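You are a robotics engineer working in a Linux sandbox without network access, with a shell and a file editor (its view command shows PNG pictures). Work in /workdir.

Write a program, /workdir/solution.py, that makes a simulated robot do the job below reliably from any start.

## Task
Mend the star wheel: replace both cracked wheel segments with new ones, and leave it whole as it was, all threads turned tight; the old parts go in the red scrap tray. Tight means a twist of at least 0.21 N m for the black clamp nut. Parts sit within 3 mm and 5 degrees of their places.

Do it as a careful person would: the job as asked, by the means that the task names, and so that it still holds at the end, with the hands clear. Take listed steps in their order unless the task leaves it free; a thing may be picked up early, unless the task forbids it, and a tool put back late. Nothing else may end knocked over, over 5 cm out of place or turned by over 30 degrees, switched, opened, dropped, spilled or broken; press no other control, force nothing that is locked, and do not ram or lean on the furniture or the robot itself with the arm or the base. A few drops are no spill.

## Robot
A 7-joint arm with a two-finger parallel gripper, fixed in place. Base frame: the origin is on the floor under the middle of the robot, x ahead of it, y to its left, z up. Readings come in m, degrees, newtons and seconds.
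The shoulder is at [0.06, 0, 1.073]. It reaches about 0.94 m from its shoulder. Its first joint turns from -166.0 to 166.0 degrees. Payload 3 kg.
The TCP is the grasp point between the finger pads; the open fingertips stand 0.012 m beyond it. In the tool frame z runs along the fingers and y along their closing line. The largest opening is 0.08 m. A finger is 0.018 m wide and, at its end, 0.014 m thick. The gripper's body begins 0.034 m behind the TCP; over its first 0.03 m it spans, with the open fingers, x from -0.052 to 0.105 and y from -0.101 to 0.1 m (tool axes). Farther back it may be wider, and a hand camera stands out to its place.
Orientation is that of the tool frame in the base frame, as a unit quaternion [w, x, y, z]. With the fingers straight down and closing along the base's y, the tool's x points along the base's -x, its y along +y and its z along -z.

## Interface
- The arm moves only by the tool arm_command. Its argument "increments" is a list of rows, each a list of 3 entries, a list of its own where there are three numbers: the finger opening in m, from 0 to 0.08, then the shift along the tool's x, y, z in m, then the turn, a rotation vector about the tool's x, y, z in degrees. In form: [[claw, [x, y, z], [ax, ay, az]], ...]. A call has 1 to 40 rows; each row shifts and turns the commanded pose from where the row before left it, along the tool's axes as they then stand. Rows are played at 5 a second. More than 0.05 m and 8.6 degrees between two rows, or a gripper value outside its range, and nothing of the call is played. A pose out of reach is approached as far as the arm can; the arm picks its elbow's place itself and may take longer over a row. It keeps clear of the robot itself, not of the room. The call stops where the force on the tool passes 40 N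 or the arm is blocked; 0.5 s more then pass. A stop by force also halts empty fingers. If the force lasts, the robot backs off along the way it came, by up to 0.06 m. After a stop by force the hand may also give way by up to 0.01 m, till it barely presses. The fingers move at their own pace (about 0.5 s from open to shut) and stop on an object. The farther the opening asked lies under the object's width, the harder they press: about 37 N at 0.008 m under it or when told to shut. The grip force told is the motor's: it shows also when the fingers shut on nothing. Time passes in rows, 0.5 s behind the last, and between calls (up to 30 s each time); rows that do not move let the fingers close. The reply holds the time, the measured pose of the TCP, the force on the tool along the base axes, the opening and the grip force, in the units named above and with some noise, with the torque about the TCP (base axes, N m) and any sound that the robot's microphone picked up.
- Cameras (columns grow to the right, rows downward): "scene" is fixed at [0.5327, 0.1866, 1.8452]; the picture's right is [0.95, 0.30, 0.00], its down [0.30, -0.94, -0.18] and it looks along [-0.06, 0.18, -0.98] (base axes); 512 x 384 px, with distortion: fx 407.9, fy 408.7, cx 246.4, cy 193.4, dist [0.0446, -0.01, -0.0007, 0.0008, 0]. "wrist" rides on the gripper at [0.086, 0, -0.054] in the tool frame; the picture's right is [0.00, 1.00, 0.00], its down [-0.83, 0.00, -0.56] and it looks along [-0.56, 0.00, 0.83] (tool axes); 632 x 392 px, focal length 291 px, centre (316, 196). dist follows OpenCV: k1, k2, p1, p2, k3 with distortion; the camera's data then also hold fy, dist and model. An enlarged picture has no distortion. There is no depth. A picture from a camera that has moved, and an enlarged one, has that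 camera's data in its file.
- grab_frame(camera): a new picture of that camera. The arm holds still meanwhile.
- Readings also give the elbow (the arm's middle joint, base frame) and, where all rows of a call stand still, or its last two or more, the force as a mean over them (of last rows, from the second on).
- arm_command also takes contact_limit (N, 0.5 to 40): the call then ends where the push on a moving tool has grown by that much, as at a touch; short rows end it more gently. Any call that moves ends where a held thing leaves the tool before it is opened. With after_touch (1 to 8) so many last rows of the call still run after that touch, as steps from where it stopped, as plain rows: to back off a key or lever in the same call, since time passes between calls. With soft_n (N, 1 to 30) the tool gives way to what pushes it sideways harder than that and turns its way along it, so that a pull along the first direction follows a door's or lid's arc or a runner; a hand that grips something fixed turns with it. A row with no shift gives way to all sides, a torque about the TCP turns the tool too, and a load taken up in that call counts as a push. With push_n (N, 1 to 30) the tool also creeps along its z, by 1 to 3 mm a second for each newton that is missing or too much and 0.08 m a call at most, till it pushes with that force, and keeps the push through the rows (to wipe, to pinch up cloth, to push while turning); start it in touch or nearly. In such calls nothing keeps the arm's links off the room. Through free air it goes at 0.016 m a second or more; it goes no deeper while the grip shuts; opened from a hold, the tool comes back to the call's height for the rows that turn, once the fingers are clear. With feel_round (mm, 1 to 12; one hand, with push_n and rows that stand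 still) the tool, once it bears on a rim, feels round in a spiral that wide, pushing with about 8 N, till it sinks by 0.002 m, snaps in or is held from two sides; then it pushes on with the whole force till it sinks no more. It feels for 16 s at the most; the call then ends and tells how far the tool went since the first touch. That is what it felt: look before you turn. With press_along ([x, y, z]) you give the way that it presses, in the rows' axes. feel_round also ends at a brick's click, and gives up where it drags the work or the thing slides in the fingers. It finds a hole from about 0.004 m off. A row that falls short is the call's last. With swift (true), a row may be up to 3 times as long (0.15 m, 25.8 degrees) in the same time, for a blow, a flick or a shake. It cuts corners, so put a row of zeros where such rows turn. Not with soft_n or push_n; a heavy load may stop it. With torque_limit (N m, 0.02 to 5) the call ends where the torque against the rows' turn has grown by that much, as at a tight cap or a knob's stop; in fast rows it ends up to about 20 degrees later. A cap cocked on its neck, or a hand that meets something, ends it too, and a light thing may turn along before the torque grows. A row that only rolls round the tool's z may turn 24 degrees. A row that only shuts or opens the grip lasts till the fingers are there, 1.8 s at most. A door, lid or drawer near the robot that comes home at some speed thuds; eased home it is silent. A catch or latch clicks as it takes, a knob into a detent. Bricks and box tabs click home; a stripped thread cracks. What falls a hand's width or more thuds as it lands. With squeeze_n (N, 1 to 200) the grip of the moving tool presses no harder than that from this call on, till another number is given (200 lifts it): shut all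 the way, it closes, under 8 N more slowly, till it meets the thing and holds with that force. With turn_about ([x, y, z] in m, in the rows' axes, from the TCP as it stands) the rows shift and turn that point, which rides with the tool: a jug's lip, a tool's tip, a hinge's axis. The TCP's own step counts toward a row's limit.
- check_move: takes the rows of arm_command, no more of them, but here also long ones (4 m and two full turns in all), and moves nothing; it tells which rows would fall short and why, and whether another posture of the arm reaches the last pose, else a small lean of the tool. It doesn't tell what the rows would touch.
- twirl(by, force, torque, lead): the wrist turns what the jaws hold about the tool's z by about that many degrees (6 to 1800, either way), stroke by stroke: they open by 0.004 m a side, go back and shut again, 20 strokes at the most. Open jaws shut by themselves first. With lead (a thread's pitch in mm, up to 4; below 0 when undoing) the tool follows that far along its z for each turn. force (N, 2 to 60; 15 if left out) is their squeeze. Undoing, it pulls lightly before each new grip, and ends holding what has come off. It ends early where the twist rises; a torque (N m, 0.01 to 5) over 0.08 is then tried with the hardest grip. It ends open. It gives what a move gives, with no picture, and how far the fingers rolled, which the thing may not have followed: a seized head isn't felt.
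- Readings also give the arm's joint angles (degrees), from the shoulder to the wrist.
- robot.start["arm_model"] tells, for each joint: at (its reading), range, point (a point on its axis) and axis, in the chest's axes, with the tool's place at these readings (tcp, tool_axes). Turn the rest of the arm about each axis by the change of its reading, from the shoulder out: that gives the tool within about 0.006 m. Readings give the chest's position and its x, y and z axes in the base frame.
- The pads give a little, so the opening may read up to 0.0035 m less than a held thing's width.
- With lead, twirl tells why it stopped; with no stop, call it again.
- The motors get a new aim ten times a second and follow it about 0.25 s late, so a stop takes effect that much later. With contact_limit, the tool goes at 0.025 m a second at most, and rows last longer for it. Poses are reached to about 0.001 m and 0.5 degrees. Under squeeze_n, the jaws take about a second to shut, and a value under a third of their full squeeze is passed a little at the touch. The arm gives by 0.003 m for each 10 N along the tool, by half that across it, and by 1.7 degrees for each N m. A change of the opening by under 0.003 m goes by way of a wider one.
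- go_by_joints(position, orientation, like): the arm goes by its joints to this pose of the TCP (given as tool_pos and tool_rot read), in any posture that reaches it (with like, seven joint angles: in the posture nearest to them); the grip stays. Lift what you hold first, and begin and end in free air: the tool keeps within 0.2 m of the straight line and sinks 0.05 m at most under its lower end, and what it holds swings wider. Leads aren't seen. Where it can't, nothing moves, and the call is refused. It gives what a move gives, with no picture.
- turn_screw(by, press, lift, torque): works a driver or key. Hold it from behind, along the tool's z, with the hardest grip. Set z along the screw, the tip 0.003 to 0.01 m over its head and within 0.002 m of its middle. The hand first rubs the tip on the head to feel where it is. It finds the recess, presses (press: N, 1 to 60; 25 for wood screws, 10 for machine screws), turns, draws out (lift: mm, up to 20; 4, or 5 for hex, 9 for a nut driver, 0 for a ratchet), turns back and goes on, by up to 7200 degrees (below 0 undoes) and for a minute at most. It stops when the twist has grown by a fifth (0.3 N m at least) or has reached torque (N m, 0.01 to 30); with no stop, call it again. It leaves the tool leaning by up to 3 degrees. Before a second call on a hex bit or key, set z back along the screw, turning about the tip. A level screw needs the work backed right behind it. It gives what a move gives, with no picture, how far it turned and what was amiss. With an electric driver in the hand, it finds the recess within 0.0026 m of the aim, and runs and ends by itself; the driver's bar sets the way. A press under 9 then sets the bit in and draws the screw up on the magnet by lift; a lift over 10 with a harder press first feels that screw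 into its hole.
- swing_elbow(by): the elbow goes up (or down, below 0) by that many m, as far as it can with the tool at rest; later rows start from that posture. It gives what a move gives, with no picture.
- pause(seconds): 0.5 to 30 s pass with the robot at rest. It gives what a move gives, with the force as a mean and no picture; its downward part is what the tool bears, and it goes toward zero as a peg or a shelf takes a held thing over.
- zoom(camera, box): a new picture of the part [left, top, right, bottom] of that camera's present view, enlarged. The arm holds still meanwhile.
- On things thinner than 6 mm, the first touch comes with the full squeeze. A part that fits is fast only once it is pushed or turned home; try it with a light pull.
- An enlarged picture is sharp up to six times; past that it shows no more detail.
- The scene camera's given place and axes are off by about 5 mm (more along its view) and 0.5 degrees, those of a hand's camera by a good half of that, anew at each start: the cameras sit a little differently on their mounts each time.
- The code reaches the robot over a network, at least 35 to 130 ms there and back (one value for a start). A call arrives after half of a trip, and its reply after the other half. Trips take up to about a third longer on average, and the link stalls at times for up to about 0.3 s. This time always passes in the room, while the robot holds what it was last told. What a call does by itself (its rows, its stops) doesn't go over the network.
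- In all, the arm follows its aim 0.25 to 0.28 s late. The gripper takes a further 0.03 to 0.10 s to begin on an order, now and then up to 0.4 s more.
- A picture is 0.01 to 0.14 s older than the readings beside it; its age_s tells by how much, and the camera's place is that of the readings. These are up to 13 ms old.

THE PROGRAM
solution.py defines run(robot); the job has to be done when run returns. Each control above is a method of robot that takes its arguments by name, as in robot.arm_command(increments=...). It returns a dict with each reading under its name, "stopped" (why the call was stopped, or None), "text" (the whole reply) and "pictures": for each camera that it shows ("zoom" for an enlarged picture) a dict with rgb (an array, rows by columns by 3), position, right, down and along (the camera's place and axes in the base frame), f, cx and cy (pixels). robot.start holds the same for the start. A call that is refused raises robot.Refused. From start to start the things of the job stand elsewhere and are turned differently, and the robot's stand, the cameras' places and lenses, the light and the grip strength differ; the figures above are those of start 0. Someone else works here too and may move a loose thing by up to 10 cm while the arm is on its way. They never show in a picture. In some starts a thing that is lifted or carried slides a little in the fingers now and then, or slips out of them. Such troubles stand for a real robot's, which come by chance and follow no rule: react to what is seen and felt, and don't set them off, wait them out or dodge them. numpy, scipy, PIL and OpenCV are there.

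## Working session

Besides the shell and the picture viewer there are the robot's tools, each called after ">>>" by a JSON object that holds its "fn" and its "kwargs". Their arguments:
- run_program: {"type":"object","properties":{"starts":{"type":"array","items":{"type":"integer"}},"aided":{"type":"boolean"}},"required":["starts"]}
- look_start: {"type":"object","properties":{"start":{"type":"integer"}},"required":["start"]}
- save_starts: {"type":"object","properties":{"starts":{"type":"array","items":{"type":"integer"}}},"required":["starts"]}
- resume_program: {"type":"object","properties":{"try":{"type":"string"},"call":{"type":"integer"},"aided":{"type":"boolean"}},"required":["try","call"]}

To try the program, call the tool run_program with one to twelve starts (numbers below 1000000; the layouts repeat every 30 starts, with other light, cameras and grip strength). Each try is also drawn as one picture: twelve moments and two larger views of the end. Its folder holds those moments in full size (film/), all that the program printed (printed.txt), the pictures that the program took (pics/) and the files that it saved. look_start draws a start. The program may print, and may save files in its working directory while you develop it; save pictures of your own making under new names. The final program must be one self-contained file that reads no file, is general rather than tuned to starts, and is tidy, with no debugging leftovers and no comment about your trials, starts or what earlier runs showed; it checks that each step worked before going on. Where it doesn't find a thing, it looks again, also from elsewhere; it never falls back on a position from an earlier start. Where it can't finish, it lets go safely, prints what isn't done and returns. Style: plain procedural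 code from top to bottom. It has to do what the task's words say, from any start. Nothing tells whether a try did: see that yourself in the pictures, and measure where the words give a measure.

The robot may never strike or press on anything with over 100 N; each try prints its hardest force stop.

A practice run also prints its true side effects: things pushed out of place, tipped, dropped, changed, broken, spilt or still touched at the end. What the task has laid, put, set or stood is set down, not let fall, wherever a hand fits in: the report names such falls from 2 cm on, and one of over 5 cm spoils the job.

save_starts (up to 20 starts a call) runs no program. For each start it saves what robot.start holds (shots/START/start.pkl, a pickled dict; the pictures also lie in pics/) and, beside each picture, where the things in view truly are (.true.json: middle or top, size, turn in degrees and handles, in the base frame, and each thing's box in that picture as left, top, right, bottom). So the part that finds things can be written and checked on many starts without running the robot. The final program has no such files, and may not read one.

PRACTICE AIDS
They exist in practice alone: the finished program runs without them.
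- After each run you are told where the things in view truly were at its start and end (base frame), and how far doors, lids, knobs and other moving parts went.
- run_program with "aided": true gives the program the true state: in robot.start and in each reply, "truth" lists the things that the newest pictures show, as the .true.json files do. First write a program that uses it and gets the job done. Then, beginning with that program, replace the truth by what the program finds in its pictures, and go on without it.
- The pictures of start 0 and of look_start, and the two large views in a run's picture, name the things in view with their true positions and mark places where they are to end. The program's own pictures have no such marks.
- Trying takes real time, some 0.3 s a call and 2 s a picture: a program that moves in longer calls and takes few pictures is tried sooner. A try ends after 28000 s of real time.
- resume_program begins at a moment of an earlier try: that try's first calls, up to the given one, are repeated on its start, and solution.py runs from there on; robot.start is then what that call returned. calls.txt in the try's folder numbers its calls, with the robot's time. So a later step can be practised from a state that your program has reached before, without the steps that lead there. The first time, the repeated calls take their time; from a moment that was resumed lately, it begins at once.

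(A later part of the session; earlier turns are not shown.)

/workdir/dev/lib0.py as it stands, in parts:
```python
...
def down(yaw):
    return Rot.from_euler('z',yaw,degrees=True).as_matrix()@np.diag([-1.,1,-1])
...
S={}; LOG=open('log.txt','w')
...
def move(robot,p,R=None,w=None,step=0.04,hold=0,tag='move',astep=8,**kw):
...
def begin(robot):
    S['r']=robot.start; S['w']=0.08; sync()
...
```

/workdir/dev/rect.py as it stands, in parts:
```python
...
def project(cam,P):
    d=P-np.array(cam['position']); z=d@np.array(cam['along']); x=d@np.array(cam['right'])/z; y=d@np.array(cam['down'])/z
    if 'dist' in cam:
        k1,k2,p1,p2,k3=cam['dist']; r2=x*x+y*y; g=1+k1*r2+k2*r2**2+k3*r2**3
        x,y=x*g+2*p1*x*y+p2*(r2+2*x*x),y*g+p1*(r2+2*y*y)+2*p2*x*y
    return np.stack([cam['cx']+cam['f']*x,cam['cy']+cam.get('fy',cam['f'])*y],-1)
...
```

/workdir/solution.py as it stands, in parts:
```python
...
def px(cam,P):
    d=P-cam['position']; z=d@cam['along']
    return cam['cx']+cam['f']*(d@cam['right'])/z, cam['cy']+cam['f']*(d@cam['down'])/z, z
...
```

View /workdir/dev/m.png

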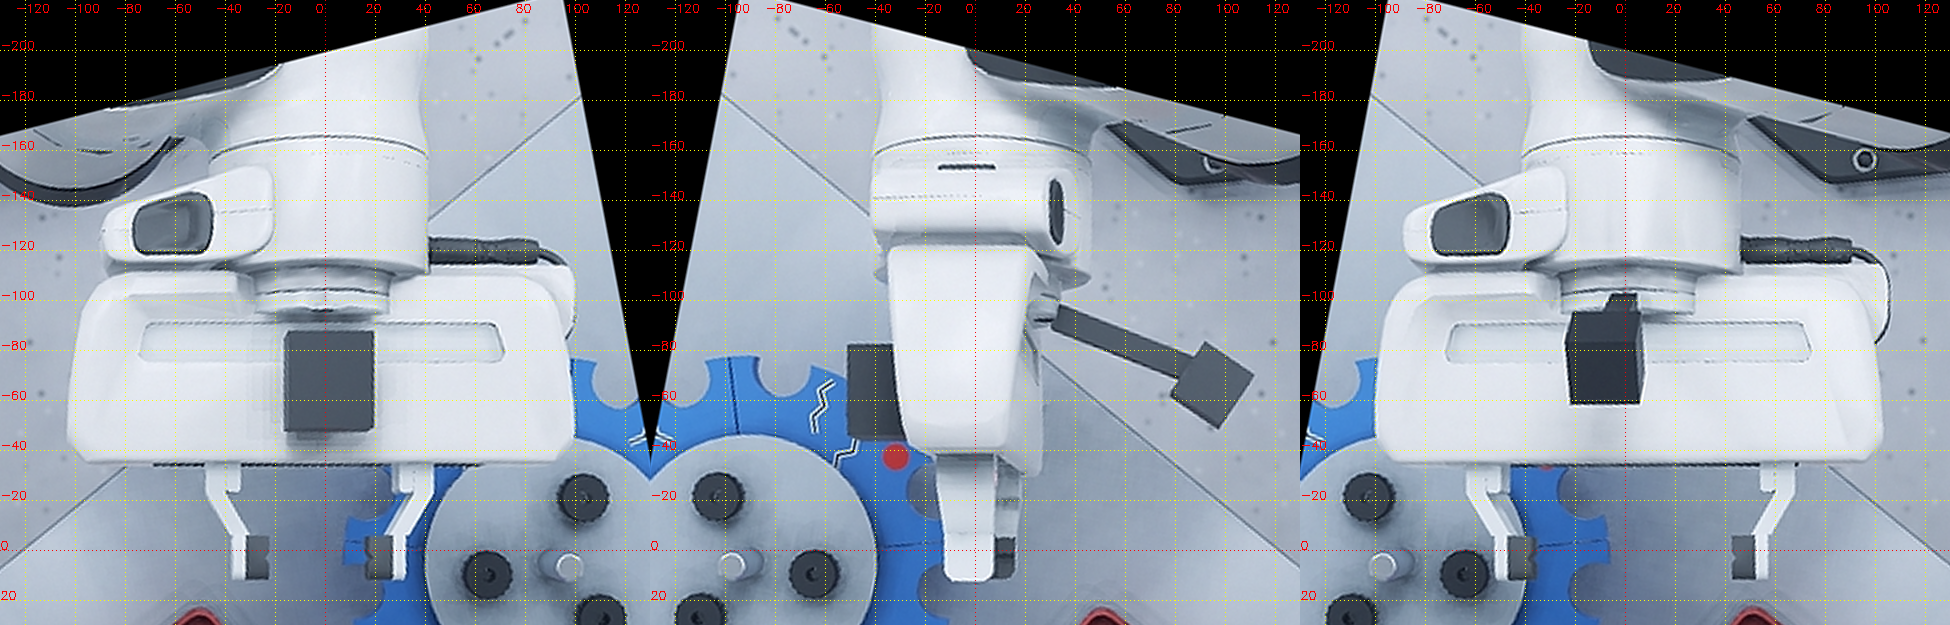

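```bash
cd /workdir; cat > dev/geo1.py <<'E'
import pickle,numpy as np,cv2,glob
from rect import project
from scipy.spatial.transform import Rotation as Rot
np.set_printoptions(precision=5,suppress=True)
M=[]
for s in (0,2,9,11):
    V=pickle.load(open(f'runs/010_start{s}/views.pkl','rb'))
    m=[]
    for t,v in V:
        if 'wrist' not in v['pictures']: continue
        cam=v['pictures']['wrist']; q=v['tool_rot']; R=Rot.from_quat([q[1],q[2],q[3],q[0]]).as_matrix()
        m.append(np.r_[R.T@(cam['position']-v['tool_pos']),R.T@cam['right'],R.T@cam['along']])
    print(s,np.mean(m,0),np.std(m,0).max())
m=[]
for s in range(30):
    v=pickle.load(open(f'shots/{s}/start.pkl','rb')); cam=v['pictures']['wrist']; R=np.diag([-1,1,-1.])
    m.append(np.r_[R.T@(cam['position']-v['tool_pos']),R.T@cam['right'],R.T@cam['along']])
print(np.mean(m,0),np.std(m,0))
ims=[]
V=pickle.load(open(f'runs/010_start11/views.pkl','rb'))
cam=V[1][1]['pictures']['wrist']
U,W=np.meshgrid(np.arange(0.15,-0.15,-0.0004),np.arange(0.15,-0.15,-0.0004),indexing='ij')
P=np.stack([0.505+U,W,U*0+0.818],-1); px=project(cam,P).astype(np.float32)
ims.append(cv2.remap(cam['rgb'],px[...,0],px[...,1],2))
t,v=[x for x in V if x[0]=='spare'][1]; cam=v['pictures']['wrist']
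P=np.stack([0.486+U,0.385+W,U*0+0.756],-1); px=project(cam,P).astype(np.float32)
ims.append(cv2.remap(cam['rgb'],px[...,0],px[...,1],2))
for im in ims:
    im[25::50,::4]=(255,255,0); im[::4,25::50]=(255,255,0)
cv2.imwrite('dev/m.png',np.hstack(ims)[...,::-1])
E
python3 dev/geo1.py
```

```text
0 [ 0.08639  0.00012 -0.05431 -0.00044  1.00001  0.00038 -0.5632  -0.00056
  0.82635] 0.001954207719113753
2 [ 0.08635 -0.00018 -0.05446  0.00202  1.      -0.00032 -0.5624   0.00139
  0.82686] 0.001195907096519201
9 [ 0.08611 -0.00029 -0.05449 -0.00008  1.00001  0.00012 -0.56273 -0.00015
  0.82661] 0.001172653707966164
11 [ 0.08595 -0.00004 -0.05436 -0.00088  1.       0.00051 -0.56274 -0.00093
  0.82664] 0.0012042007081922953
[ 0.08619 -0.00002 -0.05446  0.00002  1.      -0.00008 -0.56251  0.00008
  0.82678] [0.00027 0.00033 0.00017 0.0009  0.      0.00092 0.00071 0.00096 0.00049]
```

View /workdir/dev/m.png

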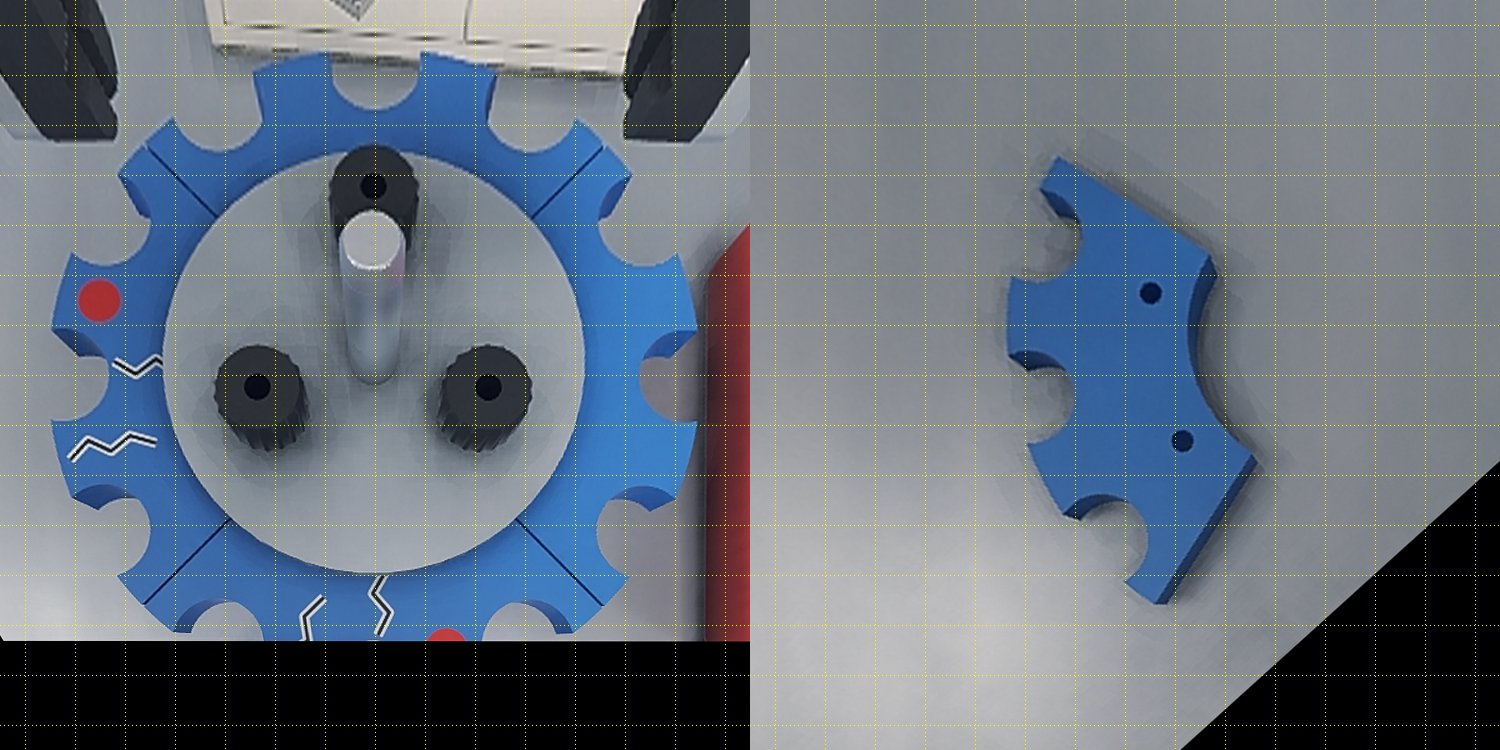

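```bash
cd /workdir; cat > dev/geo2.py <<'E'
import pickle,numpy as np,cv2,glob
from scipy.spatial.transform import Rotation as Rot
from scipy.optimize import least_squares
from scipy.ndimage import map_coordinates, gaussian_filter
np.set_printoptions(precision=3,suppress=True,linewidth=200)
def pose(p,yaw=0):
    T=np.eye(4); T[:3,3]=p; T[:3,:3]=Rot.from_euler('z',yaw,degrees=True).as_matrix(); return T
def twist(x):
    T=np.eye(4); T[:3,3]=x[:3]; T[:3,:3]=Rot.from_rotvec(x[3:6]).as_matrix(); return T
def ap(T,P): return P@T[:3,:3].T+T[:3,3]
def camT(c):
    T=np.eye(4); T[:3,:3]=Rot.from_matrix(np.c_[c['right'],c['down'],c['along']]).as_matrix(); T[:3,3]=c['position']; return T
def pr(c,P): return np.stack([c['cx']+c['f']*P[...,0]/P[...,2],c['cy']+c['f']*P[...,1]/P[...,2]],-1)
def outline(g,wheel):
    RO,RC,RP,RI,GAP=g
    Q=[];N=[]
    for a in np.radians(np.arange(0,360,30) if wheel else (-30,0,30)):
        b=a+np.pi+np.radians(np.arange(-90,91,10)); n=np.c_[np.cos(b),np.sin(b)]
        Q.append(RC*np.array([np.cos(a),np.sin(a)])+RP*n); N.append(-n)
        for sg in (-1,1):
            b=a+sg*np.radians([9.3,10.7,12.2,13.6]); n=np.c_[np.cos(b),np.sin(b)]; Q.append(RO*n);N.append(n)
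    if not wheel:
        b=np.radians(np.arange(-42,43,3)); n=np.c_[np.cos(b),np.sin(b)]; Q.append(RI*n);N.append(-n)
        for sg in (-1,1):
            d=np.array([1,sg])/2**.5; n=np.array([-1,sg])/2**.5; r=np.arange(0.063,0.128,0.003)
            Q.append(r[:,None]*d-GAP*n);N.append(np.tile(n,(len(r),1)))
    return np.vstack(Q),np.vstack(N)
def inside(g,wheel,Q):
    RO,RC,RP,RI,GAP=g
    r=np.hypot(Q[...,0],Q[...,1]);a=np.arctan2(Q[...,1],Q[...,0]); b=(a+np.pi/12)%(np.pi/6)-np.pi/12
    ok=(r<RO)&(r>RI)&(np.hypot(r*np.cos(b)-RC,r*np.sin(b))>RP)
    return ok if wheel else ok&(np.abs(a)<np.pi/4)
def solve(items,x0,build,sig,spans=(10,6,4,3,3),dbg=None):
    x=x0.copy()
    for span in spans:
        obs=[]
        for k,(c,wheel) in enumerate(items):
            T,g=build(x,k); Q,N=outline(g,wheel); eye=np.linalg.inv(T)[:3,3]
            facing=((eye[:2]-Q)*N).sum(1)>0; z=np.where(facing,-0.016,0.)
            P=np.c_[Q,z]; Po=np.c_[Q+0.0015*N,z]; ok=np.ones(len(Q),bool)
            for h in (0,-0.005,-0.011,-0.016):
                ok&=~inside(g,wheel,(Po+(eye-Po)*((h-z)/(eye[2]-z))[:,None])[:,:2])
            p=pr(c,ap(T,P)); t=pr(c,ap(T,P+0.001*np.c_[-N[:,1],N[:,0],0*z]))-p
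            n=np.c_[t[:,1],-t[:,0]]; n/=np.linalg.norm(n,axis=1)[:,None]; n*=np.sign(((pr(c,ap(T,Po))-p)*n).sum(1))[:,None]
            s=np.arange(-span-1,span+1.01,0.5); S=p[:,None]+s[:,None]*n[:,None]
            f=c['rgb'].astype(float); ch=gaussian_filter(f[...,2]-f[...,0],0.7)
            v=map_coordinates(ch,[S[...,1]+OFF,S[...,0]+OFF],order=1,cval=np.nan)
            d=v[:,:-4]-v[:,4:]; ok&=np.isfinite(d).all(1); d=np.nan_to_num(d); i=d.argmax(1); ok&=(i>0)&(i<d.shape[1]-1)&(d.max(1)>15); i=np.clip(i,1,d.shape[1]-2)
            r=np.arange(len(i)); a,b,e=d[r,i-1],d[r,i],d[r,i+1]
            off=s[i+2]+0.25*(a-e)/np.minimum(a-2*b+e,-1e-6)
            obs.append((ok,z[ok],(p+off[:,None]*n)[ok],n[ok]))
        def res(x):
            out=[]
            for k,((c,wheel),(ok,z,m,n)) in enumerate(zip(items,obs)):
                T,g=build(x,k); Q,_=outline(g,wheel)
                out.append(((pr(c,ap(T,np.c_[Q[ok],z]))-m)*n).sum(1)+x[-1]*1000)
            return np.r_[np.concatenate(out),0.3*(x-x0)/sig]
        so=least_squares(res,x,loss='cauchy',f_scale=max(0.4,span/6),x_scale=0.001); x=so.x
    r=so.fun; k=0; st=[]
    for o in obs: st.append((len(o[1]),round(float(np.median(np.abs(r[k:k+len(o[1])]))),2))); k+=len(o[1])
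    return x,st
OFF=-0.5
if __name__=='__main__':
  for OFF in (-0.5,0):
    for s in (0,2,9,11):
        V=pickle.load(open(f'runs/010_start{s}/views.pkl','rb'))
        pl=[t for t in V[0][1]['truth'] if 'plate' in t['name']][0]; Y=pl['yaw']+90
        C=ap(pose([0,0,0],-Y),np.array(pl['centre'])); C=ap(pose([0,0,0],Y),np.array([round((C[0]-.005)/.05)*.05+.005,round(C[1]/.05)*.05,0.818]))
        items=[(v['pictures']['wrist'],True) for t,v in V if t=='wheel']
        sp=[t for t in V[0][1]['truth'] if 'blue' in t['name'] and t['centre'][2]<0.8]
        Ts=[pose(C,Y)]*len(items); idx=[0]*len(items)
        for j,(t,v) in enumerate([x for x in V if x[0]=='spare']):
            if s!=11: continue
            c=np.array(sp[j]['centre']); a=sp[j]['yaw']+90
            Ts.append(pose(c+[0,0,0.008],a)@pose([-0.085,0,0])); items.append((v['pictures']['wrist'],False)); idx.append(j+1)
        def build(x,k):
            j=idx[k]; o=x[12+3*j:15+3*j]
            return np.linalg.inv(camT(items[k][0])@twist(x[:6]))@Ts[k]@twist(np.array([o[0],o[1],x[6],0,0,o[2]])),x[7:12]
        x0=np.r_[np.zeros(7),0.13,0.125,0.018,0.06,0.0004,np.zeros(9),0]
        sig=np.r_[[0.003]*3,[0.005]*3,0.003,[0.003]*5,[0.005,0.005,0.03]*3,0.001]
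        x,st=solve(items,x0,build,sig)
        print(s,'cam mm',x[:3]*1000,'deg',np.degrees(x[3:6]),'dz %.2f'%(x[6]*1000),'geo',x[7:12]*1000,'wheel',x[12:14]*1000,'%.2f'%np.degrees(x[14]),'bias %.2f'%(x[-1]*1000),st)
E
python3 dev/geo2.py
```

```text
0 cam mm [-1.452 -0.142 -1.015] deg [ 0.186 -0.144  0.037] dz 0.44 geo [130.547 124.578  18.467  60.      0.4  ] wheel [ 0.398 -0.342] -0.08 bias -0.15 [(297, 0.12), (241, 0.21), (257, 0.18), (251, 0.32), (270, 0.16), (203, 0.17)]
2 cam mm [ 3.418  1.146 -7.461] deg [-0.096 -0.018  0.418] dz 2.54 geo [131.19  125.07   18.399  60.      0.4  ] wheel [-0.118 -0.264] -0.20 bias -0.47 [(271, 0.16), (237, 0.15), (277, 0.26), (219, 0.17), (263, 0.28), (172, 0.14)]
9 cam mm [0.063 1.259 0.309] deg [-0.069  0.314  0.052] dz -0.05 geo [129.603 123.818  18.509  60.      0.4  ] wheel [ 0.48  -0.348] 0.12 bias -0.02 [(289, 0.12), (248, 0.21), (236, 0.2), (253, 0.15), (237, 0.2), (182, 0.11)]
11 cam mm [-1.608  2.339 -1.28 ] deg [ 0.382  0.099 -0.171] dz 1.85 geo [130.76  124.522  18.209  57.75    0.246] wheel [ 0.558 -0.464] 0.05 bias -0.44 [(300, 0.19), (251, 0.18), (268, 0.37), (252, 0.22), (270, 0.17), (210, 0.08), (147, 0.07), (144, 0.1)]
0 cam mm [-1.426 -0.291 -0.546] deg [ 0.105 -0.065 -0.002] dz 0.09 geo [130.349 124.44   18.51   60.      0.4  ] wheel [ 0.392 -0.35 ] -0.04 bias -0.07 [(297, 0.11), (239, 0.21), (257, 0.17), (251, 0.33), (270, 0.15), (204, 0.18)]
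2 cam mm [ 3.443  0.937 -6.995] deg [-0.195  0.057  0.393] dz 2.20 geo [130.934 124.952  18.5    60.      0.4  ] wheel [-0.117 -0.275] -0.17 bias -0.34 [(273, 0.16), (237, 0.15), (276, 0.24), (219, 0.17), (264, 0.28), (172, 0.15)]
9 cam mm [0.089 1.113 0.739] deg [-0.158  0.39   0.024] dz -0.35 geo [129.371 123.686  18.577  60.      0.4  ] wheel [ 0.474 -0.367] 0.15 bias 0.08 [(289, 0.14), (245, 0.23), (235, 0.18), (253, 0.16), (237, 0.19), (182, 0.14)]
11 cam mm [-1.537  2.173 -0.824] deg [ 0.29   0.164 -0.185] dz 1.53 geo [130.502 124.369  18.284  57.825   0.372] wheel [ 0.556 -0.479] 0.06 bias -0.31 [(300, 0.17), (251, 0.18), (267, 0.35), (252, 0.19), (270, 0.17), (210, 0.09), (146, 0.08), (144, 0.1)]
```

```bash
cd /workdir; cat dev/lib0.py > solution.py; cat >> solution.py <<'E'
def run(robot):
    begin(robot)
    pl=[t for t in robot.start['truth'] if 'plate' in t['name']][0]
    C=np.array(pl['centre'])*[1,1,0]; Y=pl['yaw']+90
    u=np.array([np.cos(np.radians(Y)),np.sin(np.radians(Y)),0]); v=np.cross([0,0,1],u)
    out=[]
    move(robot,C+[0,0,1.05],down(Y))
    move(robot,C+[0,0,0.93]-0.02*u,down(Y),hold=2)
    for ax in (v,u):
        for i in range(14):
            r=move(robot,S['p']+ax*0.0003*(1 if i<7 else -1),hold=1)
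            out.append((S['p'],{**r,**robot.grab_frame(camera='wrist')}))
    pickle.dump(out,open('views.pkl','wb'))
E
cat > dev/geo3.py <<'E'
import sys,geo2
from geo2 import *
V=pickle.load(open(sys.argv[1]+'/views.pkl','rb'))
pl=[t for t in V[0][1]['truth'] if 'plate' in t['name']][0]; Y=pl['yaw']+90
C=np.array(pl['centre'][:2]+[0.818]); W=pose(C,Y); Wi=np.linalg.inv(W)
rows=[]
for p,v in V:
    c=v['pictures']['wrist']
    def build(x,k): return np.linalg.inv(W@twist(x[:6])@Wi@camT(c))@W,(0.13,0.124,0.0185,0.058,0.0004)
    x,st=solve([(c,True)],np.zeros(7),build,np.r_[[0.01]*3,[0.02]*3,0.001])
    Tc=W@twist(x[:6])@Wi@camT(c)
    tcp=lambda T: ap(Wi,ap(T,np.array([0,0.0406,0.0935])))
    rows.append(np.r_[ap(Wi,p),ap(Wi,np.array(v['tool_pos'])),tcp(camT(c)),tcp(Tc)]*1000)
    print(v['joint angles']) if len(rows)<5 else 0
rows=np.array(rows); np.set_printoptions(precision=1); print('cmd | tool_pos | from cam pose | vision'); print(rows-rows.mean(0))
E
```

```text
(no output)
```

>>> {"fn": "run_program", "kwargs": {"starts": [11], "aided": true}}

```text
start 11: the program ran to its end; ended at 36 s after 58 calls; force stops 0; side effects: none; picture: runs/011_start11/film.png
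truly, at the start (base frame, m): blue wheel segment middle [0.59, 0.0, 0.81], turned -90.0 degrees; blue wheel segment middle [0.773, 0.267, 0.748], turned 160.0 degrees; blue wheel segment middle [0.486, 0.385, 0.748], turned 12.0 degrees; blue wheel segment middle [0.505, -0.085, 0.81], turned 180.0 degrees; round clamp plate middle [0.505, 0.0, 0.846], turned -90.0 degrees; black clamp nut middle [0.549, 0.0, 0.836], turned -90.0 degrees; black clamp nut middle [0.483, 0.038, 0.836], turned -90.0 degrees; black clamp nut middle [0.483, -0.038, 0.836], turned -90.0 degrees; cracked wheel segment middle [0.505, 0.085, 0.81], turned 0.0 degrees; cracked wheel segment middle [0.42, 0.0, 0.81], turned 90.0 degrees; red scrap tray top [0.505, -0.3, 0.744], turned -90.0 degrees; red scrap tray middle [0.505, -0.3, 0.757], turned -90.0 degrees
truly, at the end (base frame, m): blue wheel segment middle [0.59, 0.0, 0.81], turned -90.0 degrees; blue wheel segment middle [0.773, 0.267, 0.748], turned 160.0 degrees; blue wheel segment middle [0.486, 0.385, 0.748], turned 12.0 degrees; blue wheel segment middle [0.505, -0.085, 0.81], turned 180.0 degrees; round clamp plate middle [0.505, 0.0, 0.846], turned -90.0 degrees; black clamp nut middle [0.549, 0.0, 0.836], turned -90.0 degrees; black clamp nut middle [0.483, 0.038, 0.836], turned -90.0 degrees; black clamp nut middle [0.483, -0.038, 0.836], turned -90.0 degrees; cracked wheel segment middle [0.505, 0.085, 0.81], turned 0.0 degrees; cracked wheel segment middle [0.42, 0.0, 0.81], turned 90.0 degrees; red scrap tray top [0.505, -0.3, 0.744], turned -90.0 degrees; red scrap tray middle [0.505, -0.3, 0.757], turned -90.0 degrees; leaflet middle [0.821, -0.122, 0.873], turned -94.0 degrees
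```

```bash
cd /workdir; python3 dev/geo3.py $(ls -d runs/* | tail -1)
```

```text
[23.7, -7.7, -24.2, 150.6, -5.3, 36.6, 3.9]
[23.7, -7.7, -24.2, 150.6, -5.3, 36.6, 3.9]
[23.7, -7.7, -24.2, 150.6, -5.3, 36.6, 3.9]
[23.7, -7.7, -24.0, 150.6, -5.3, 36.6, 4.1]
cmd | tool_pos | from cam pose | vision
[[-0.5 -0.2  0.  -0.2 -0.1 -0.5 -0.2 -0.  -0.7 -0.2 -0.1 -0.7]
 [-0.5  0.1  0.  -0.2 -0.1 -0.5 -0.2 -0.  -0.7 -0.2 -0.1 -0.7]
 [-0.5  0.4  0.  -0.2 -0.1 -0.5 -0.2 -0.  -0.7 -0.2 -0.1 -0.7]
 [-0.5  0.7  0.  -0.1  1.4 -0.6 -0.2  1.3 -0.6 -0.3  1.4 -0.8]
 [-0.5  1.   0.  -0.   1.4 -0.6 -0.2  1.3 -0.6 -0.3  1.3 -0.8]
 [-0.5  1.3  0.  -0.   1.4 -0.6 -0.2  1.3 -0.6 -0.3  1.3 -0.7]
 [-0.5  1.6  0.  -0.2  1.5  0.2 -0.2  1.1  0.1 -0.2  1.3  0.3]
 [-0.5  1.3  0.  -0.3  1.5  0.1 -0.3  1.1  0.1 -0.3  1.4  0.2]
 [-0.5  1.   0.  -0.3  1.5  0.2 -0.2  1.1  0.1 -0.2  1.3  0.3]
 [-0.5  0.7  0.  -0.9  0.6  0.3 -0.8  0.7  0.5 -1.   0.6  0.3]
 [-0.5  0.4  0.  -0.9  0.6  0.2 -0.8  0.7  0.5 -1.   0.7  0.2]
 [-0.5  0.1  0.  -0.1 -0.1  0.3 -0.1 -0.   0.1 -0.2 -0.1  0.2]
 [-0.5 -0.2  0.  -0.1 -0.1  0.4 -0.1 -0.   0.2 -0.2 -0.   0.2]
 [-0.5 -0.5  0.  -0.8 -0.7  0.1 -0.9 -0.9  0.2 -0.9 -0.8  0.3]
 [-0.2 -0.5  0.  -0.8 -0.7  0.  -0.9 -0.9  0.1 -1.  -0.8  0.3]
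 [ 0.1 -0.5  0.   0.5 -0.5  0.1  0.2 -0.6  0.2  0.4 -0.7  0.2]
 [ 0.4 -0.5  0.   0.5 -0.6  0.2  0.3 -0.6  0.3  0.5 -0.7  0.3]
 [ 0.7 -0.5  0.   0.4 -0.6  0.1  0.3 -0.6  0.3  0.4 -0.7  0.2]
 [ 1.  -0.5  0.   0.4 -0.6  0.1  0.3 -0.6  0.2  0.4 -0.7  0.2]
 [ 1.3 -0.5  0.   0.5 -0.5  0.1  0.3 -0.6  0.2  0.4 -0.7  0.3]
 [ 1.6 -0.5  0.   1.8 -0.7  0.3  1.8 -0.7  0.   1.9 -0.7  0.2]
 [ 1.3 -0.5  0.   1.8 -0.7  0.4  1.8 -0.7  0.1  1.9 -0.7  0.2]
 [ 1.  -0.5  0.   1.2 -0.7  0.   1.2 -0.4 -0.2  1.2 -0.6  0. ]
 [ 0.7 -0.5  0.   0.4  0.1  0.2  0.4  0.  -0.1  0.4  0.2  0.1]
 [ 0.4 -0.5  0.  -0.3 -0.7  0.  -0.1 -0.5  0.2 -0.3 -0.6  0.1]
 [ 0.1 -0.5  0.  -0.3 -0.6  0.  -0.1 -0.4  0.2 -0.3 -0.6  0. ]
 [-0.2 -0.5  0.  -0.3 -0.6  0.  -0.1 -0.4  0.2 -0.3 -0.6  0.1]
 [-0.5 -0.5  0.  -0.3 -0.6  0.  -0.1 -0.4  0.2 -0.3 -0.6  0.1]]
```

```bash
cd /workdir; cat > dev/lib1.py <<'E'
import numpy as np, pickle
from types import SimpleNamespace
from scipy.spatial.transform import Rotation as Rot
np.set_printoptions(precision=4,suppress=True,linewidth=200)
LOG=open('log.txt','w')
SHOULDER=np.array([0.06,0,1.073]); UP=np.array([0,0,1.]); DOWN=np.diag([-1.,1,-1,1])
arm=SimpleNamespace(robot=None,last=None,aim=None,claw=0.08,n=0)
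VIEWS=[]
def shift(x=0.,y=0.,z=0.):
    T=np.eye(4); T[:3,3]=x,y,z; return T
def turn(axis,deg):
    T=np.eye(4); T[:3,:3]=Rot.from_euler(axis,deg,degrees=True).as_matrix(); return T
inv=np.linalg.inv
def tool():
    w,x,y,z=arm.last['tool_rot']; T=shift(*arm.last['tool_pos']); T[:3,:3]=Rot.from_quat([x,y,z,w]).as_matrix(); return T
def split(T):
    R=T[:3,:3]@DOWN[:3,:3]; yaw=np.degrees(np.arctan2(R[1,0]-R[0,1],R[0,0]+R[1,1]))
    lean=Rot.from_matrix(turn('z',-yaw)[:3,:3]@R).as_rotvec()
    az=np.degrees(np.arctan2(T[1,3],T[0,3]-SHOULDER[0]))
    return az+(yaw-az+135)%360-135,lean
def note(tag,r):
    arm.last=r; arm.n+=1; T=tool()
    extra=[l[:150] for l in r['text'].split('\n') if not l.split(':')[0] in ('clock','tool_pos','tool_rot','contact_force','ft_torque','width','grip_force','joint angles','elbow','chest position','chest axes') and not l.startswith('joints allow')]
    print(arm.n,tag,'t',r['clock'],r['tool_pos'],'yaw %.2f'%split(T)[0],T[:2,2].round(3),'F',r['contact_force'],'T',r['ft_torque'],'w',r['width'],'g',r['grip_force'],extra,file=LOG,flush=True)
    return r
def play(steps,tag='',**kw):
    for k in range(0,len(steps),40):
        rows=[]; at=arm.aim
        for claw,T in steps[k:k+40]:
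            d=inv(at)@T; at=T
            rows.append([float(claw),d[:3,3].round(7).tolist(),np.degrees(Rot.from_matrix(d[:3,:3]).as_rotvec()).round(5).tolist()])
        r=note(tag+' '+str(at[:3,3]),arm.robot.arm_command(increments=rows,**kw)); arm.claw=claw; arm.aim=at
        if r['stopped'] or 'out of reach' in r['text']:
            arm.aim=tool(); return False
    return True
def line(A,B,claw,step=0.04,astep=8.):
    ya,la=split(A); yb,lb=split(B)
    n=int(max(1,np.ceil(np.linalg.norm(B[:3,3]-A[:3,3])/step-1e-6),np.ceil(np.hypot(yb-ya,np.degrees(np.linalg.norm(lb-la)))/astep-1e-3)))
    out=[]
    for s in np.arange(1,n+1)/n:
        L=np.eye(4); L[:3,:3]=Rot.from_rotvec(la+s*(lb-la)).as_matrix()
        out.append((claw,shift(*(A[:3,3]+s*(B[:3,3]-A[:3,3])))@turn('z',ya+s*(yb-ya))@L@DOWN))
    return out
def move(T,claw=None,step=0.04,astep=8.,hold=0,**kw):
    claw=arm.claw if claw is None else claw
    return play(line(arm.aim,T,claw,step,astep)+[(claw,T)]*hold,'move',**kw)
def grip(claw,**kw): return play([(claw,arm.aim)],'grip',**kw)
def settle(T,tol=0.0005,atol=0.3,tries=5):
    for _ in range(tries):
        e=T@inv(tool()); d=T[:3,3]-tool()[:3,3]
        if np.linalg.norm(d[:2])<tol and abs(d[2])<0.001 and np.degrees(Rot.from_matrix(e[:3,:3]).magnitude())<atol: break
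        arm.aim=tool(); move(T)
    arm.aim=T
def up(T,dz): return shift(z=dz)@T
def at_height(T,z): return up(T,z-T[2,3])
def begin(robot):
    arm.robot=robot; arm.last=robot.start; arm.aim=tool(); arm.claw=0.0 if robot.start['grip_force']>5 else robot.start['width']
def snap(tag,cam='wrist',box=None):
    r=arm.robot.grab_frame(camera=cam) if box is None else arm.robot.zoom(camera=cam,box=box)
    arm.n+=1
    VIEWS.append((tag,{**arm.last,**r})); pickle.dump(VIEWS,open('views.pkl','wb')); return r
def truth(r,name):
    return [(t['centre'],t['yaw'],t['tilt']) for t in r['truth'] if name in t['name'] and 'centre' in t]
def wheel_truth(r):
    t=[t for t in r['truth'] if 'tray' in t['name'] and 'top' in t][0]; Y=t['yaw']+90
    C=(turn('z',-Y)@shift(*t['top'])@turn('z',Y)@shift(y=0.3))[:3,3]
    return turn('z',Y)@shift(round((C[0]-.005)/.05)*.05+.0054,round(C[1]/.05)*.05-0.0003,0.818)
def in_range(T):
    az=np.degrees(np.arctan2(T[1,3],T[0,3]-SHOULDER[0])); return split(T)[0]-az
def nut_pose(W,a):
    T=W@turn('z',a)@shift(x=0.044,z=0.026)
    return min((T@turn('z',f)@DOWN for f in (0,180)),key=lambda T:abs(in_range(T)-40))
E
cat dev/lib1.py > solution.py; cat >> solution.py <<'E'
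def run(robot):
    begin(robot)
    W=wheel_truth(robot.start); print(W[:3,3])
    print(robot.check_move(increments=[[0.08,[-0.3,0,0],[0,0,0]],[0.08,[-0.3,0,0],[0,0,0]]]))
    print(robot.check_move(increments=[[0.08,[-0.03,0,0],[0,0,0]]]))
    move(W@shift(z=0.23)@DOWN)
    for yaw in (0,90,180):
        move(W@turn('z',yaw)@shift(x=-0.02,z=0.115)@DOWN,hold=1); snap('wheel')
    for k,a in enumerate((120,240,0)):
        G=nut_pose(W,a)
        move(up(G,0.06)@turn('z',48),claw=0.04)
        move(up(G,0.012)@turn('z',48)); settle(up(G,0.012)@turn('z',48))
        assert move(G@turn('z',48),step=0.006,contact_limit=6)
        for i in range(40):
            A=G@turn('z',48); G=up(G,0.00125*96/360); B=G@turn('z',-48)
            st=[]
            if i: st=[(0.0,up(arm.aim,-0.004)),(0.04,up(arm.aim,-0.004))]+line(up(arm.aim,-0.004),A,0.04,astep=24)+[(0.04,A)]
            st+=[(0.0,A)]+line(A,up(B,0.004),0.0,astep=24)
            assert play(st,'undo')
            if tool()[2,3]-G[2,3]>0.0025 and arm.last['contact_force'][2]>-3: break
        print('off after',i+1)
        assert move(up(arm.aim,0.06),step=0.01,contact_limit=8)
        snap('nut_held')
        P=W@shift(-0.16,-0.22-0.07*k,-0.078)@DOWN
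        assert move(at_height(P,0.91))
        snap('nut_held')
        assert move(up(P,0.028))
        move(up(P,0.01),step=0.002,contact_limit=3)
        grip(0.05)
        assert move(at_height(P,0.80)); snap('nut_parked')
        assert move(at_height(P,0.93)); snap('nut_parked')
    G=W@shift(z=0.045)@DOWN
    assert move(up(G,0.05),claw=0.04); snap('plate_on')
    settle(up(G,0.05))
    assert move(G,step=0.01,contact_limit=5)
    grip(0.0); snap('plate_gripped')
    assert move(up(G,0.06),step=0.01,contact_limit=15); snap('plate_held')
    sp=[np.array(c[:2]) for c,_,_ in truth(robot.start,'blue') if c[2]<0.8]
    best=None
    for u in np.arange(-0.12,0.15,0.02):
        for v in np.arange(0.25,0.55,0.02):
            P=W@shift(u,v,-0.078)@DOWN
            if np.linalg.norm(P[:2,3]-SHOULDER[:2])<0.76:
                d=min(np.linalg.norm(P[:2,3]-c) for c in sp)
                if best is None or d>best[0]: best=(d,P)
    print(best[0]); P=best[1]
    assert move(at_height(P,0.92)); snap('plate_held')
    assert move(up(P,0.055))
    move(up(P,0.035),step=0.002,contact_limit=4)
    grip(0.05)
    assert move(at_height(P,0.83)); snap('plate_parked')
    assert move(at_height(P,0.93)); snap('plate_parked')
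    assert move(W@shift(x=-0.02,z=0.115)@DOWN,claw=0.08); snap('open')
    T=W@shift(-0.3,0,-0.078)@turn('z',0)
    for k,a in enumerate((180,90)):
        G=min((W@turn('z',a)@shift(x=0.082,z=-0.001)@turn('z',f)@DOWN for f in (90,-90)),key=lambda T:abs(in_range(T)-40))
        assert move(up(G,0.06),claw=0.058); snap('over_cracked')
        move(up(G,0.025)); settle(up(G,0.025))
        ok=move(G,step=0.005,contact_limit=5); snap('at_cracked')
        if not ok: print('blocked'); move(up(G,0.08)); continue
        grip(0.0)
        assert move(up(G,0.05),step=0.005,contact_limit=15); snap('seg_held')
        assert move(up(G,0.1))
        P=W@shift(0.052*(2*k-1),-0.30,-0.074)@turn('z',180)@turn('z',90 if k==0 else -90)@DOWN
        P=min((P,P@turn('z',180)),key=lambda T:abs(in_range(T)-40))
        assert move(at_height(P,0.92)); snap('seg_held')
        move(up(P,0.06))
        move(up(P,0.005),step=0.003,contact_limit=4)
        grip(0.06)
        assert move(at_height(P,0.93)); snap('tray')
    for yaw in (0,90,180):
        move(W@turn('z',yaw)@shift(x=-0.02,z=0.10)@DOWN,claw=0.08,hold=1); snap('carrier')
    snap('scene','scene')
E
```

```text
(no output)
```

>>> {"fn": "run_program", "kwargs": {"starts": [11,2,9], "aided": true}}

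```text
start 11: the program crashed; ended at 0 s after 3 calls; force stops 0; side effects: none; picture: runs/012_start11/film.png
truly, at the start (base frame, m): blue wheel segment middle [0.59, 0.0, 0.81], turned -90.0 degrees; blue wheel segment middle [0.773, 0.267, 0.748], turned 160.0 degrees; blue wheel segment middle [0.486, 0.385, 0.748], turned 12.0 degrees; blue wheel segment middle [0.505, -0.085, 0.81], turned 180.0 degrees; round clamp plate middle [0.505, 0.0, 0.846], turned -90.0 degrees; black clamp nut middle [0.549, 0.0, 0.836], turned -90.0 degrees; black clamp nut middle [0.483, 0.038, 0.836], turned -90.0 degrees; black clamp nut middle [0.483, -0.038, 0.836], turned -90.0 degrees; cracked wheel segment middle [0.505, 0.085, 0.81], turned 0.0 degrees; cracked wheel segment middle [0.42, 0.0, 0.81], turned 90.0 degrees; red scrap tray top [0.505, -0.3, 0.744], turned -90.0 degrees; red scrap tray middle [0.505, -0.3, 0.757], turned -90.0 degrees
truly, at the end (base frame, m): blue wheel segment middle [0.59, 0.0, 0.81], turned -90.0 degrees; blue wheel segment middle [0.773, 0.267, 0.748], turned 160.0 degrees; blue wheel segment middle [0.486, 0.385, 0.748], turned 12.0 degrees; blue wheel segment middle [0.505, -0.085, 0.81], turned 180.0 degrees; round clamp plate middle [0.505, 0.0, 0.846], turned -90.0 degrees; black clamp nut middle [0.549, 0.0, 0.836], turned -90.0 degrees; black clamp nut middle [0.483, 0.038, 0.836], turned -90.0 degrees; black clamp nut middle [0.483, -0.038, 0.836], turned -90.0 degrees; cracked wheel segment middle [0.505, 0.085, 0.81], turned 0.0 degrees; cracked wheel segment middle [0.42, 0.0, 0.81], turned 90.0 degrees; red scrap tray top [0.505, -0.3, 0.744], turned -90.0 degrees; red scrap tray middle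 [0.505, -0.3, 0.757], turned -90.0 degrees
heel segment', 'centre': [0.773, 0.267, 0.748], 'size': [0.183, 0.086, 0.016], 'yaw': 160.0, 'tilt': 0, 'foot_top_z': [0.74, 0.756]}, {'name': 'blue wheel segment', 'centre': [0.486, 0.385, 0.748], 'size': [0.183, 0.086, 0.016], 'yaw': 12.0, 'tilt': 0, 'foot_top_z': [0.74, 0.756]}, {'name': 'blue wheel segment', 'centre': [0.505, -0.085, 0.81], 'size': [0.183, 0.086, 0.016], 'yaw': 180.0, 'tilt': 0, 'foot_top_z': [0.802, 0.818]}, {'name': 'round clamp plate', 'centre': [0.505, 0.0, 0.846], 'size': [0.155, 0.155, 0.056], 'yaw': -90.0, 'tilt': 0, 'foot_top_z': [0.818, 0.874]}, {'name': 'black clamp nut', 'centre': [0.549, 0.0, 0.836], 'size': [0.03, 0.03, 0.02], 'yaw': -90.0, 'tilt': 0, 'foot_top_z': [0.826, 0.846]}, {'name': 'black clamp nut', 'centre': [0.483, 0.038, 0.836], 'size': [0.03, 0.03, 0.02], 'yaw': -90.0, 'tilt': 0, 'foot_top_z': [0.826, 0.846]}, {'name': 'black clamp nut', 'centre': [0.483, -0.038, 0.836], 'size': [0.03, 0.03, 0.02], 'yaw': -90.0, 'tilt': 0, 'foot_top_z': [0.826, 0.846]}, {'name': 'cracked wheel segment', 'centre': [0.505, 0.085, 0.81], 'size': [0.183, 0.086, 0.016], 'yaw': 0.0, 'tilt': 0, 'foot_top_z': [0.802, 0.818]}, {'name': 'cracked wheel segment', 'centre': [0.42, 0.0, 0.81], 'size': [0.183, 0.086, 0.016], 'yaw': 90.0, 'tilt': 0, 'foot_top_z': [0.802, 0.818]}, {'name': 'red scrap tray', 'top': [0.505, -0.3, 0.744], 'size': [0.208, 0.218], 'yaw': -90.0}, {'name': 'red scrap tray', 'centre': [0.505, -0.3, 0.757], 'size': [0.22, 0.23, 0.035], 'yaw': -90.0, 'tilt': 0, 'foot_top_z': [0.74, 0.775]}], 'pictures': {}}
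Traceback (most recent call last):
  File "solution.py", line 78, in run
    move(W@shift(z=0.23)@DOWN)
    ~~~~^^^^^^^^^^^^^^^^^^^^^^
  File "solution.py", line 46, in move
    return play(line(arm.aim,T,claw,step,astep)+[(claw,T)]*hold,'move',**kw)
  File "solution.py", line 32, in play
    r=note(tag+' '+str(at[:3,3]),arm.robot.arm_command(increments=rows,**kw)); arm.claw=claw; arm.aim=at
                                 ~~~~~~~~~~~~~~~~~~~~~^^^^^^^^^^^^^^^^^^^^^^
Refused: 0.0801 is not a number from 0 to 0.08

start 2: the program crashed; ended at 0 s after 3 calls; force stops 0; side effects: none; picture: runs/012_start2/film.png
truly, at the start (base frame, m): blue wheel segment middle [0.594, 0.452, 0.81], turned -45.0 degrees; blue wheel segment middle [0.45, 0.493, 0.748], turned -153.0 degrees; blue wheel segment middle [0.18, 0.633, 0.748], turned -75.0 degrees; blue wheel segment middle [0.594, 0.333, 0.81], turned -135.0 degrees; round clamp plate middle [0.534, 0.392, 0.846], turned -45.0 degrees; black clamp nut middle [0.565, 0.424, 0.836], turned -45.0 degrees; black clamp nut middle [0.491, 0.404, 0.836], turned -45.0 degrees; black clamp nut middle [0.545, 0.35, 0.836], turned -45.0 degrees; cracked wheel segment middle [0.474, 0.452, 0.81], turned 45.0 degrees; cracked wheel segment middle [0.474, 0.333, 0.81], turned 135.0 degrees; red scrap tray top [0.746, 0.18, 0.744], turned -45.0 degrees
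truly, at the end (base frame, m): blue wheel segment middle [0.594, 0.452, 0.81], turned -45.0 degrees; blue wheel segment middle [0.45, 0.493, 0.748], turned -153.0 degrees; blue wheel segment middle [0.18, 0.633, 0.748], turned -75.0 degrees; blue wheel segment middle [0.594, 0.333, 0.81], turned -135.0 degrees; round clamp plate middle [0.534, 0.392, 0.846], turned -45.0 degrees; black clamp nut middle [0.565, 0.424, 0.836], turned -45.0 degrees; black clamp nut middle [0.491, 0.404, 0.836], turned -45.0 degrees; black clamp nut middle [0.545, 0.35, 0.836], turned -45.0 degrees; cracked wheel segment middle [0.474, 0.452, 0.81], turned 45.0 degrees; cracked wheel segment middle [0.474, 0.333, 0.81], turned 135.0 degrees; red scrap tray top [0.746, 0.18, 0.744], turned -45.0 degrees
 'centre': [0.594, 0.452, 0.81], 'size': [0.183, 0.086, 0.016], 'yaw': -45.0, 'tilt': 0, 'foot_top_z': [0.802, 0.818]}, {'name': 'blue wheel segment', 'centre': [0.45, 0.493, 0.748], 'size': [0.183, 0.086, 0.016], 'yaw': -153.0, 'tilt': 0, 'foot_top_z': [0.74, 0.756]}, {'name': 'blue wheel segment', 'centre': [0.18, 0.633, 0.748], 'size': [0.183, 0.086, 0.016], 'yaw': -75.0, 'tilt': 0, 'foot_top_z': [0.74, 0.756]}, {'name': 'blue wheel segment', 'centre': [0.594, 0.333, 0.81], 'size': [0.183, 0.086, 0.016], 'yaw': -135.0, 'tilt': 0, 'foot_top_z': [0.802, 0.818]}, {'name': 'round clamp plate', 'centre': [0.534, 0.392, 0.846], 'size': [0.155, 0.155, 0.056], 'yaw': -45.0, 'tilt': 0, 'foot_top_z': [0.818, 0.874]}, {'name': 'black clamp nut', 'centre': [0.565, 0.424, 0.836], 'size': [0.03, 0.03, 0.02], 'yaw': -45.0, 'tilt': 0, 'foot_top_z': [0.826, 0.846]}, {'name': 'black clamp nut', 'centre': [0.491, 0.404, 0.836], 'size': [0.03, 0.03, 0.02], 'yaw': -45.0, 'tilt': 0, 'foot_top_z': [0.826, 0.846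]}, {'name': 'black clamp nut', 'centre': [0.545, 0.35, 0.836], 'size': [0.03, 0.03, 0.02], 'yaw': -45.0, 'tilt': 0, 'foot_top_z': [0.826, 0.846]}, {'name': 'cracked wheel segment', 'centre': [0.474, 0.452, 0.81], 'size': [0.183, 0.086, 0.016], 'yaw': 45.0, 'tilt': 0, 'foot_top_z': [0.802, 0.818]}, {'name': 'cracked wheel segment', 'centre': [0.474, 0.333, 0.81], 'size': [0.183, 0.086, 0.016], 'yaw': 135.0, 'tilt': 0, 'foot_top_z': [0.802, 0.818]}, {'name': 'red scrap tray', 'top': [0.746, 0.18, 0.744], 'size': [0.208, 0.218], 'yaw': -45.0}], 'pictures': {}}
Traceback (most recent call last):
  File "solution.py", line 78, in run
    move(W@shift(z=0.23)@DOWN)
    ~~~~^^^^^^^^^^^^^^^^^^^^^^
  File "solution.py", line 46, in move
    return play(line(arm.aim,T,claw,step,astep)+[(claw,T)]*hold,'move',**kw)
  File "solution.py", line 32, in play
    r=note(tag+' '+str(at[:3,3]),arm.robot.arm_command(increments=rows,**kw)); arm.claw=claw; arm.aim=at
                                 ~~~~~~~~~~~~~~~~~~~~~^^^^^^^^^^^^^^^^^^^^^^
Refused: 0.0801 is not a number from 0 to 0.08

start 9: the program ran to its end; ended at 417 s after 202 calls; force stops 0; side effects: none; picture: runs/012_start9/film.png
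truly, at the start (base frame, m): blue wheel segment middle [0.558, 0.417, 0.81], turned -45.0 degrees; blue wheel segment middle [0.285, 0.556, 0.748], turned -116.0 degrees; blue wheel segment middle [0.586, 0.469, 0.748], turned -59.0 degrees; blue wheel segment middle [0.558, 0.297, 0.81], turned -135.0 degrees; round clamp plate middle [0.499, 0.357, 0.846], turned -45.0 degrees; black clamp nut middle [0.53, 0.388, 0.836], turned -45.0 degrees; black clamp nut middle [0.456, 0.368, 0.836], turned -45.0 degrees; black clamp nut middle [0.51, 0.315, 0.836], turned -45.0 degrees; cracked wheel segment middle [0.439, 0.417, 0.81], turned 45.0 degrees; cracked wheel segment middle [0.439, 0.297, 0.81], turned 135.0 degrees; red scrap tray top [0.711, 0.145, 0.744], turned -45.0 degrees
truly, at the end (base frame, m): blue wheel segment middle [0.558, 0.417, 0.81], turned -45.0 degrees; blue wheel segment middle [0.285, 0.556, 0.748], turned -116.0 degrees; blue wheel segment middle [0.586, 0.469, 0.748], turned -59.0 degrees; blue wheel segment middle [0.558, 0.297, 0.81], turned -135.0 degrees; round clamp plate middle [0.026, 0.663, 0.768], turned -45.0 degrees; black clamp nut middle [0.64, -0.011, 0.75], turned -38.0 degrees; black clamp nut middle [0.542, 0.089, 0.75], turned -158.0 degrees; black clamp nut middle [0.591, 0.039, 0.75], turned -105.0 degrees; cracked wheel segment middle [0.744, 0.179, 0.752], turned 135.0 degrees; cracked wheel segment middle [0.673, 0.108, 0.752], turned 135.0 degrees; red scrap tray top [0.711, 0.145, 0.744], turned -45.0 degrees; leaflet middle [0.708, 0.632, 0.873], turned -40.0 degrees; red scrap tray middle [0.711, 0.145, 0.757], turned -45.0 degrees
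'tilt': 0, 'foot_top_z': [0.826, 0.846]}, {'name': 'black clamp nut', 'centre': [0.456, 0.368, 0.836], 'size': [0.03, 0.03, 0.02], 'yaw': -45.0, 'tilt': 0, 'foot_top_z': [0.826, 0.846]}, {'name': 'black clamp nut', 'centre': [0.51, 0.315, 0.836], 'size': [0.03, 0.03, 0.02], 'yaw': -45.0, 'tilt': 0, 'foot_top_z': [0.826, 0.846]}, {'name': 'cracked wheel segment', 'centre': [0.439, 0.417, 0.81], 'size': [0.183, 0.086, 0.016], 'yaw': 45.0, 'tilt': 0, 'foot_top_z': [0.802, 0.818]}, {'name': 'cracked wheel segment', 'centre': [0.439, 0.297, 0.81], 'size': [0.183, 0.086, 0.016], 'yaw': 135.0, 'tilt': 0, 'foot_top_z': [0.802, 0.818]}, {'name': 'red scrap tray', 'top': [0.711, 0.145, 0.744], 'size': [0.208, 0.218], 'yaw': -45.0}], 'pictures': {}}
{'stopped': None, 'text': 'every row is in reach', 'every row is in reach': '', 'truth': [{'name': 'blue wheel segment', 'centre': [0.558, 0.417, 0.81], 'size': [0.183, 0.086, 0.016], 'yaw': -45.0, 'tilt': 0, 'foot_top_z': [0.802, 0.818]}, {'name': 'blue wheel segment', 'centre': [0.285, 0.556, 0.748], 'size': [0.183, 0.086, 0.016], 'yaw': -116.0, 'tilt': 0, 'foot_top_z': [0.74, 0.756]}, {'name': 'blue wheel segment', 'centre': [0.586, 0.469, 0.748], 'size': [0.183, 0.086, 0.016], 'yaw': -59.0, 'tilt': 0, 'foot_top_z': [0.74, 0.756]}, {'name': 'blue wheel segment', 'centre': [0.558, 0.297, 0.81], 'size': [0.183, 0.086, 0.016], 'yaw': -135.0, 'tilt': 0, 'foot_top_z': [0.802, 0.818]}, {'name': 'round clamp plate', 'centre': [0.499, 0.357, 0.846], 'size': [0.155, 0.155, 0.056], 'yaw': -45.0, 'tilt': 0, 'foot_top_z': [0.818, 0.874]}, {'name': 'black clamp nut', 'centre': [0.53, 0.388, 0.836], 'size': [0.03, 0.03, 0.02], 'yaw': -45.0, 'tilt': 0, 'foot_top_z': [0.826, 0.846]}, {'name': 'black clamp nut', 'centre': [0.456, 0.368, 0.836], 'size':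 [0.03, 0.03, 0.02], 'yaw': -45.0, 'tilt': 0, 'foot_top_z': [0.826, 0.846]}, {'name': 'black clamp nut', 'centre': [0.51, 0.315, 0.836], 'size': [0.03, 0.03, 0.02], 'yaw': -45.0, 'tilt': 0, 'foot_top_z': [0.826, 0.846]}, {'name': 'cracked wheel segment', 'centre': [0.439, 0.417, 0.81], 'size': [0.183, 0.086, 0.016], 'yaw': 45.0, 'tilt': 0, 'foot_top_z': [0.802, 0.818]}, {'name': 'cracked wheel segment', 'centre': [0.439, 0.297, 0.81], 'size': [0.183, 0.086, 0.016], 'yaw': 135.0, 'tilt': 0, 'foot_top_z': [0.802, 0.818]}, {'name': 'red scrap tray', 'top': [0.711, 0.145, 0.744], 'size': [0.208, 0.218], 'yaw': -45.0}], 'pictures': {}}
off after 23
off after 23
off after 23
0.2802563849411641
```

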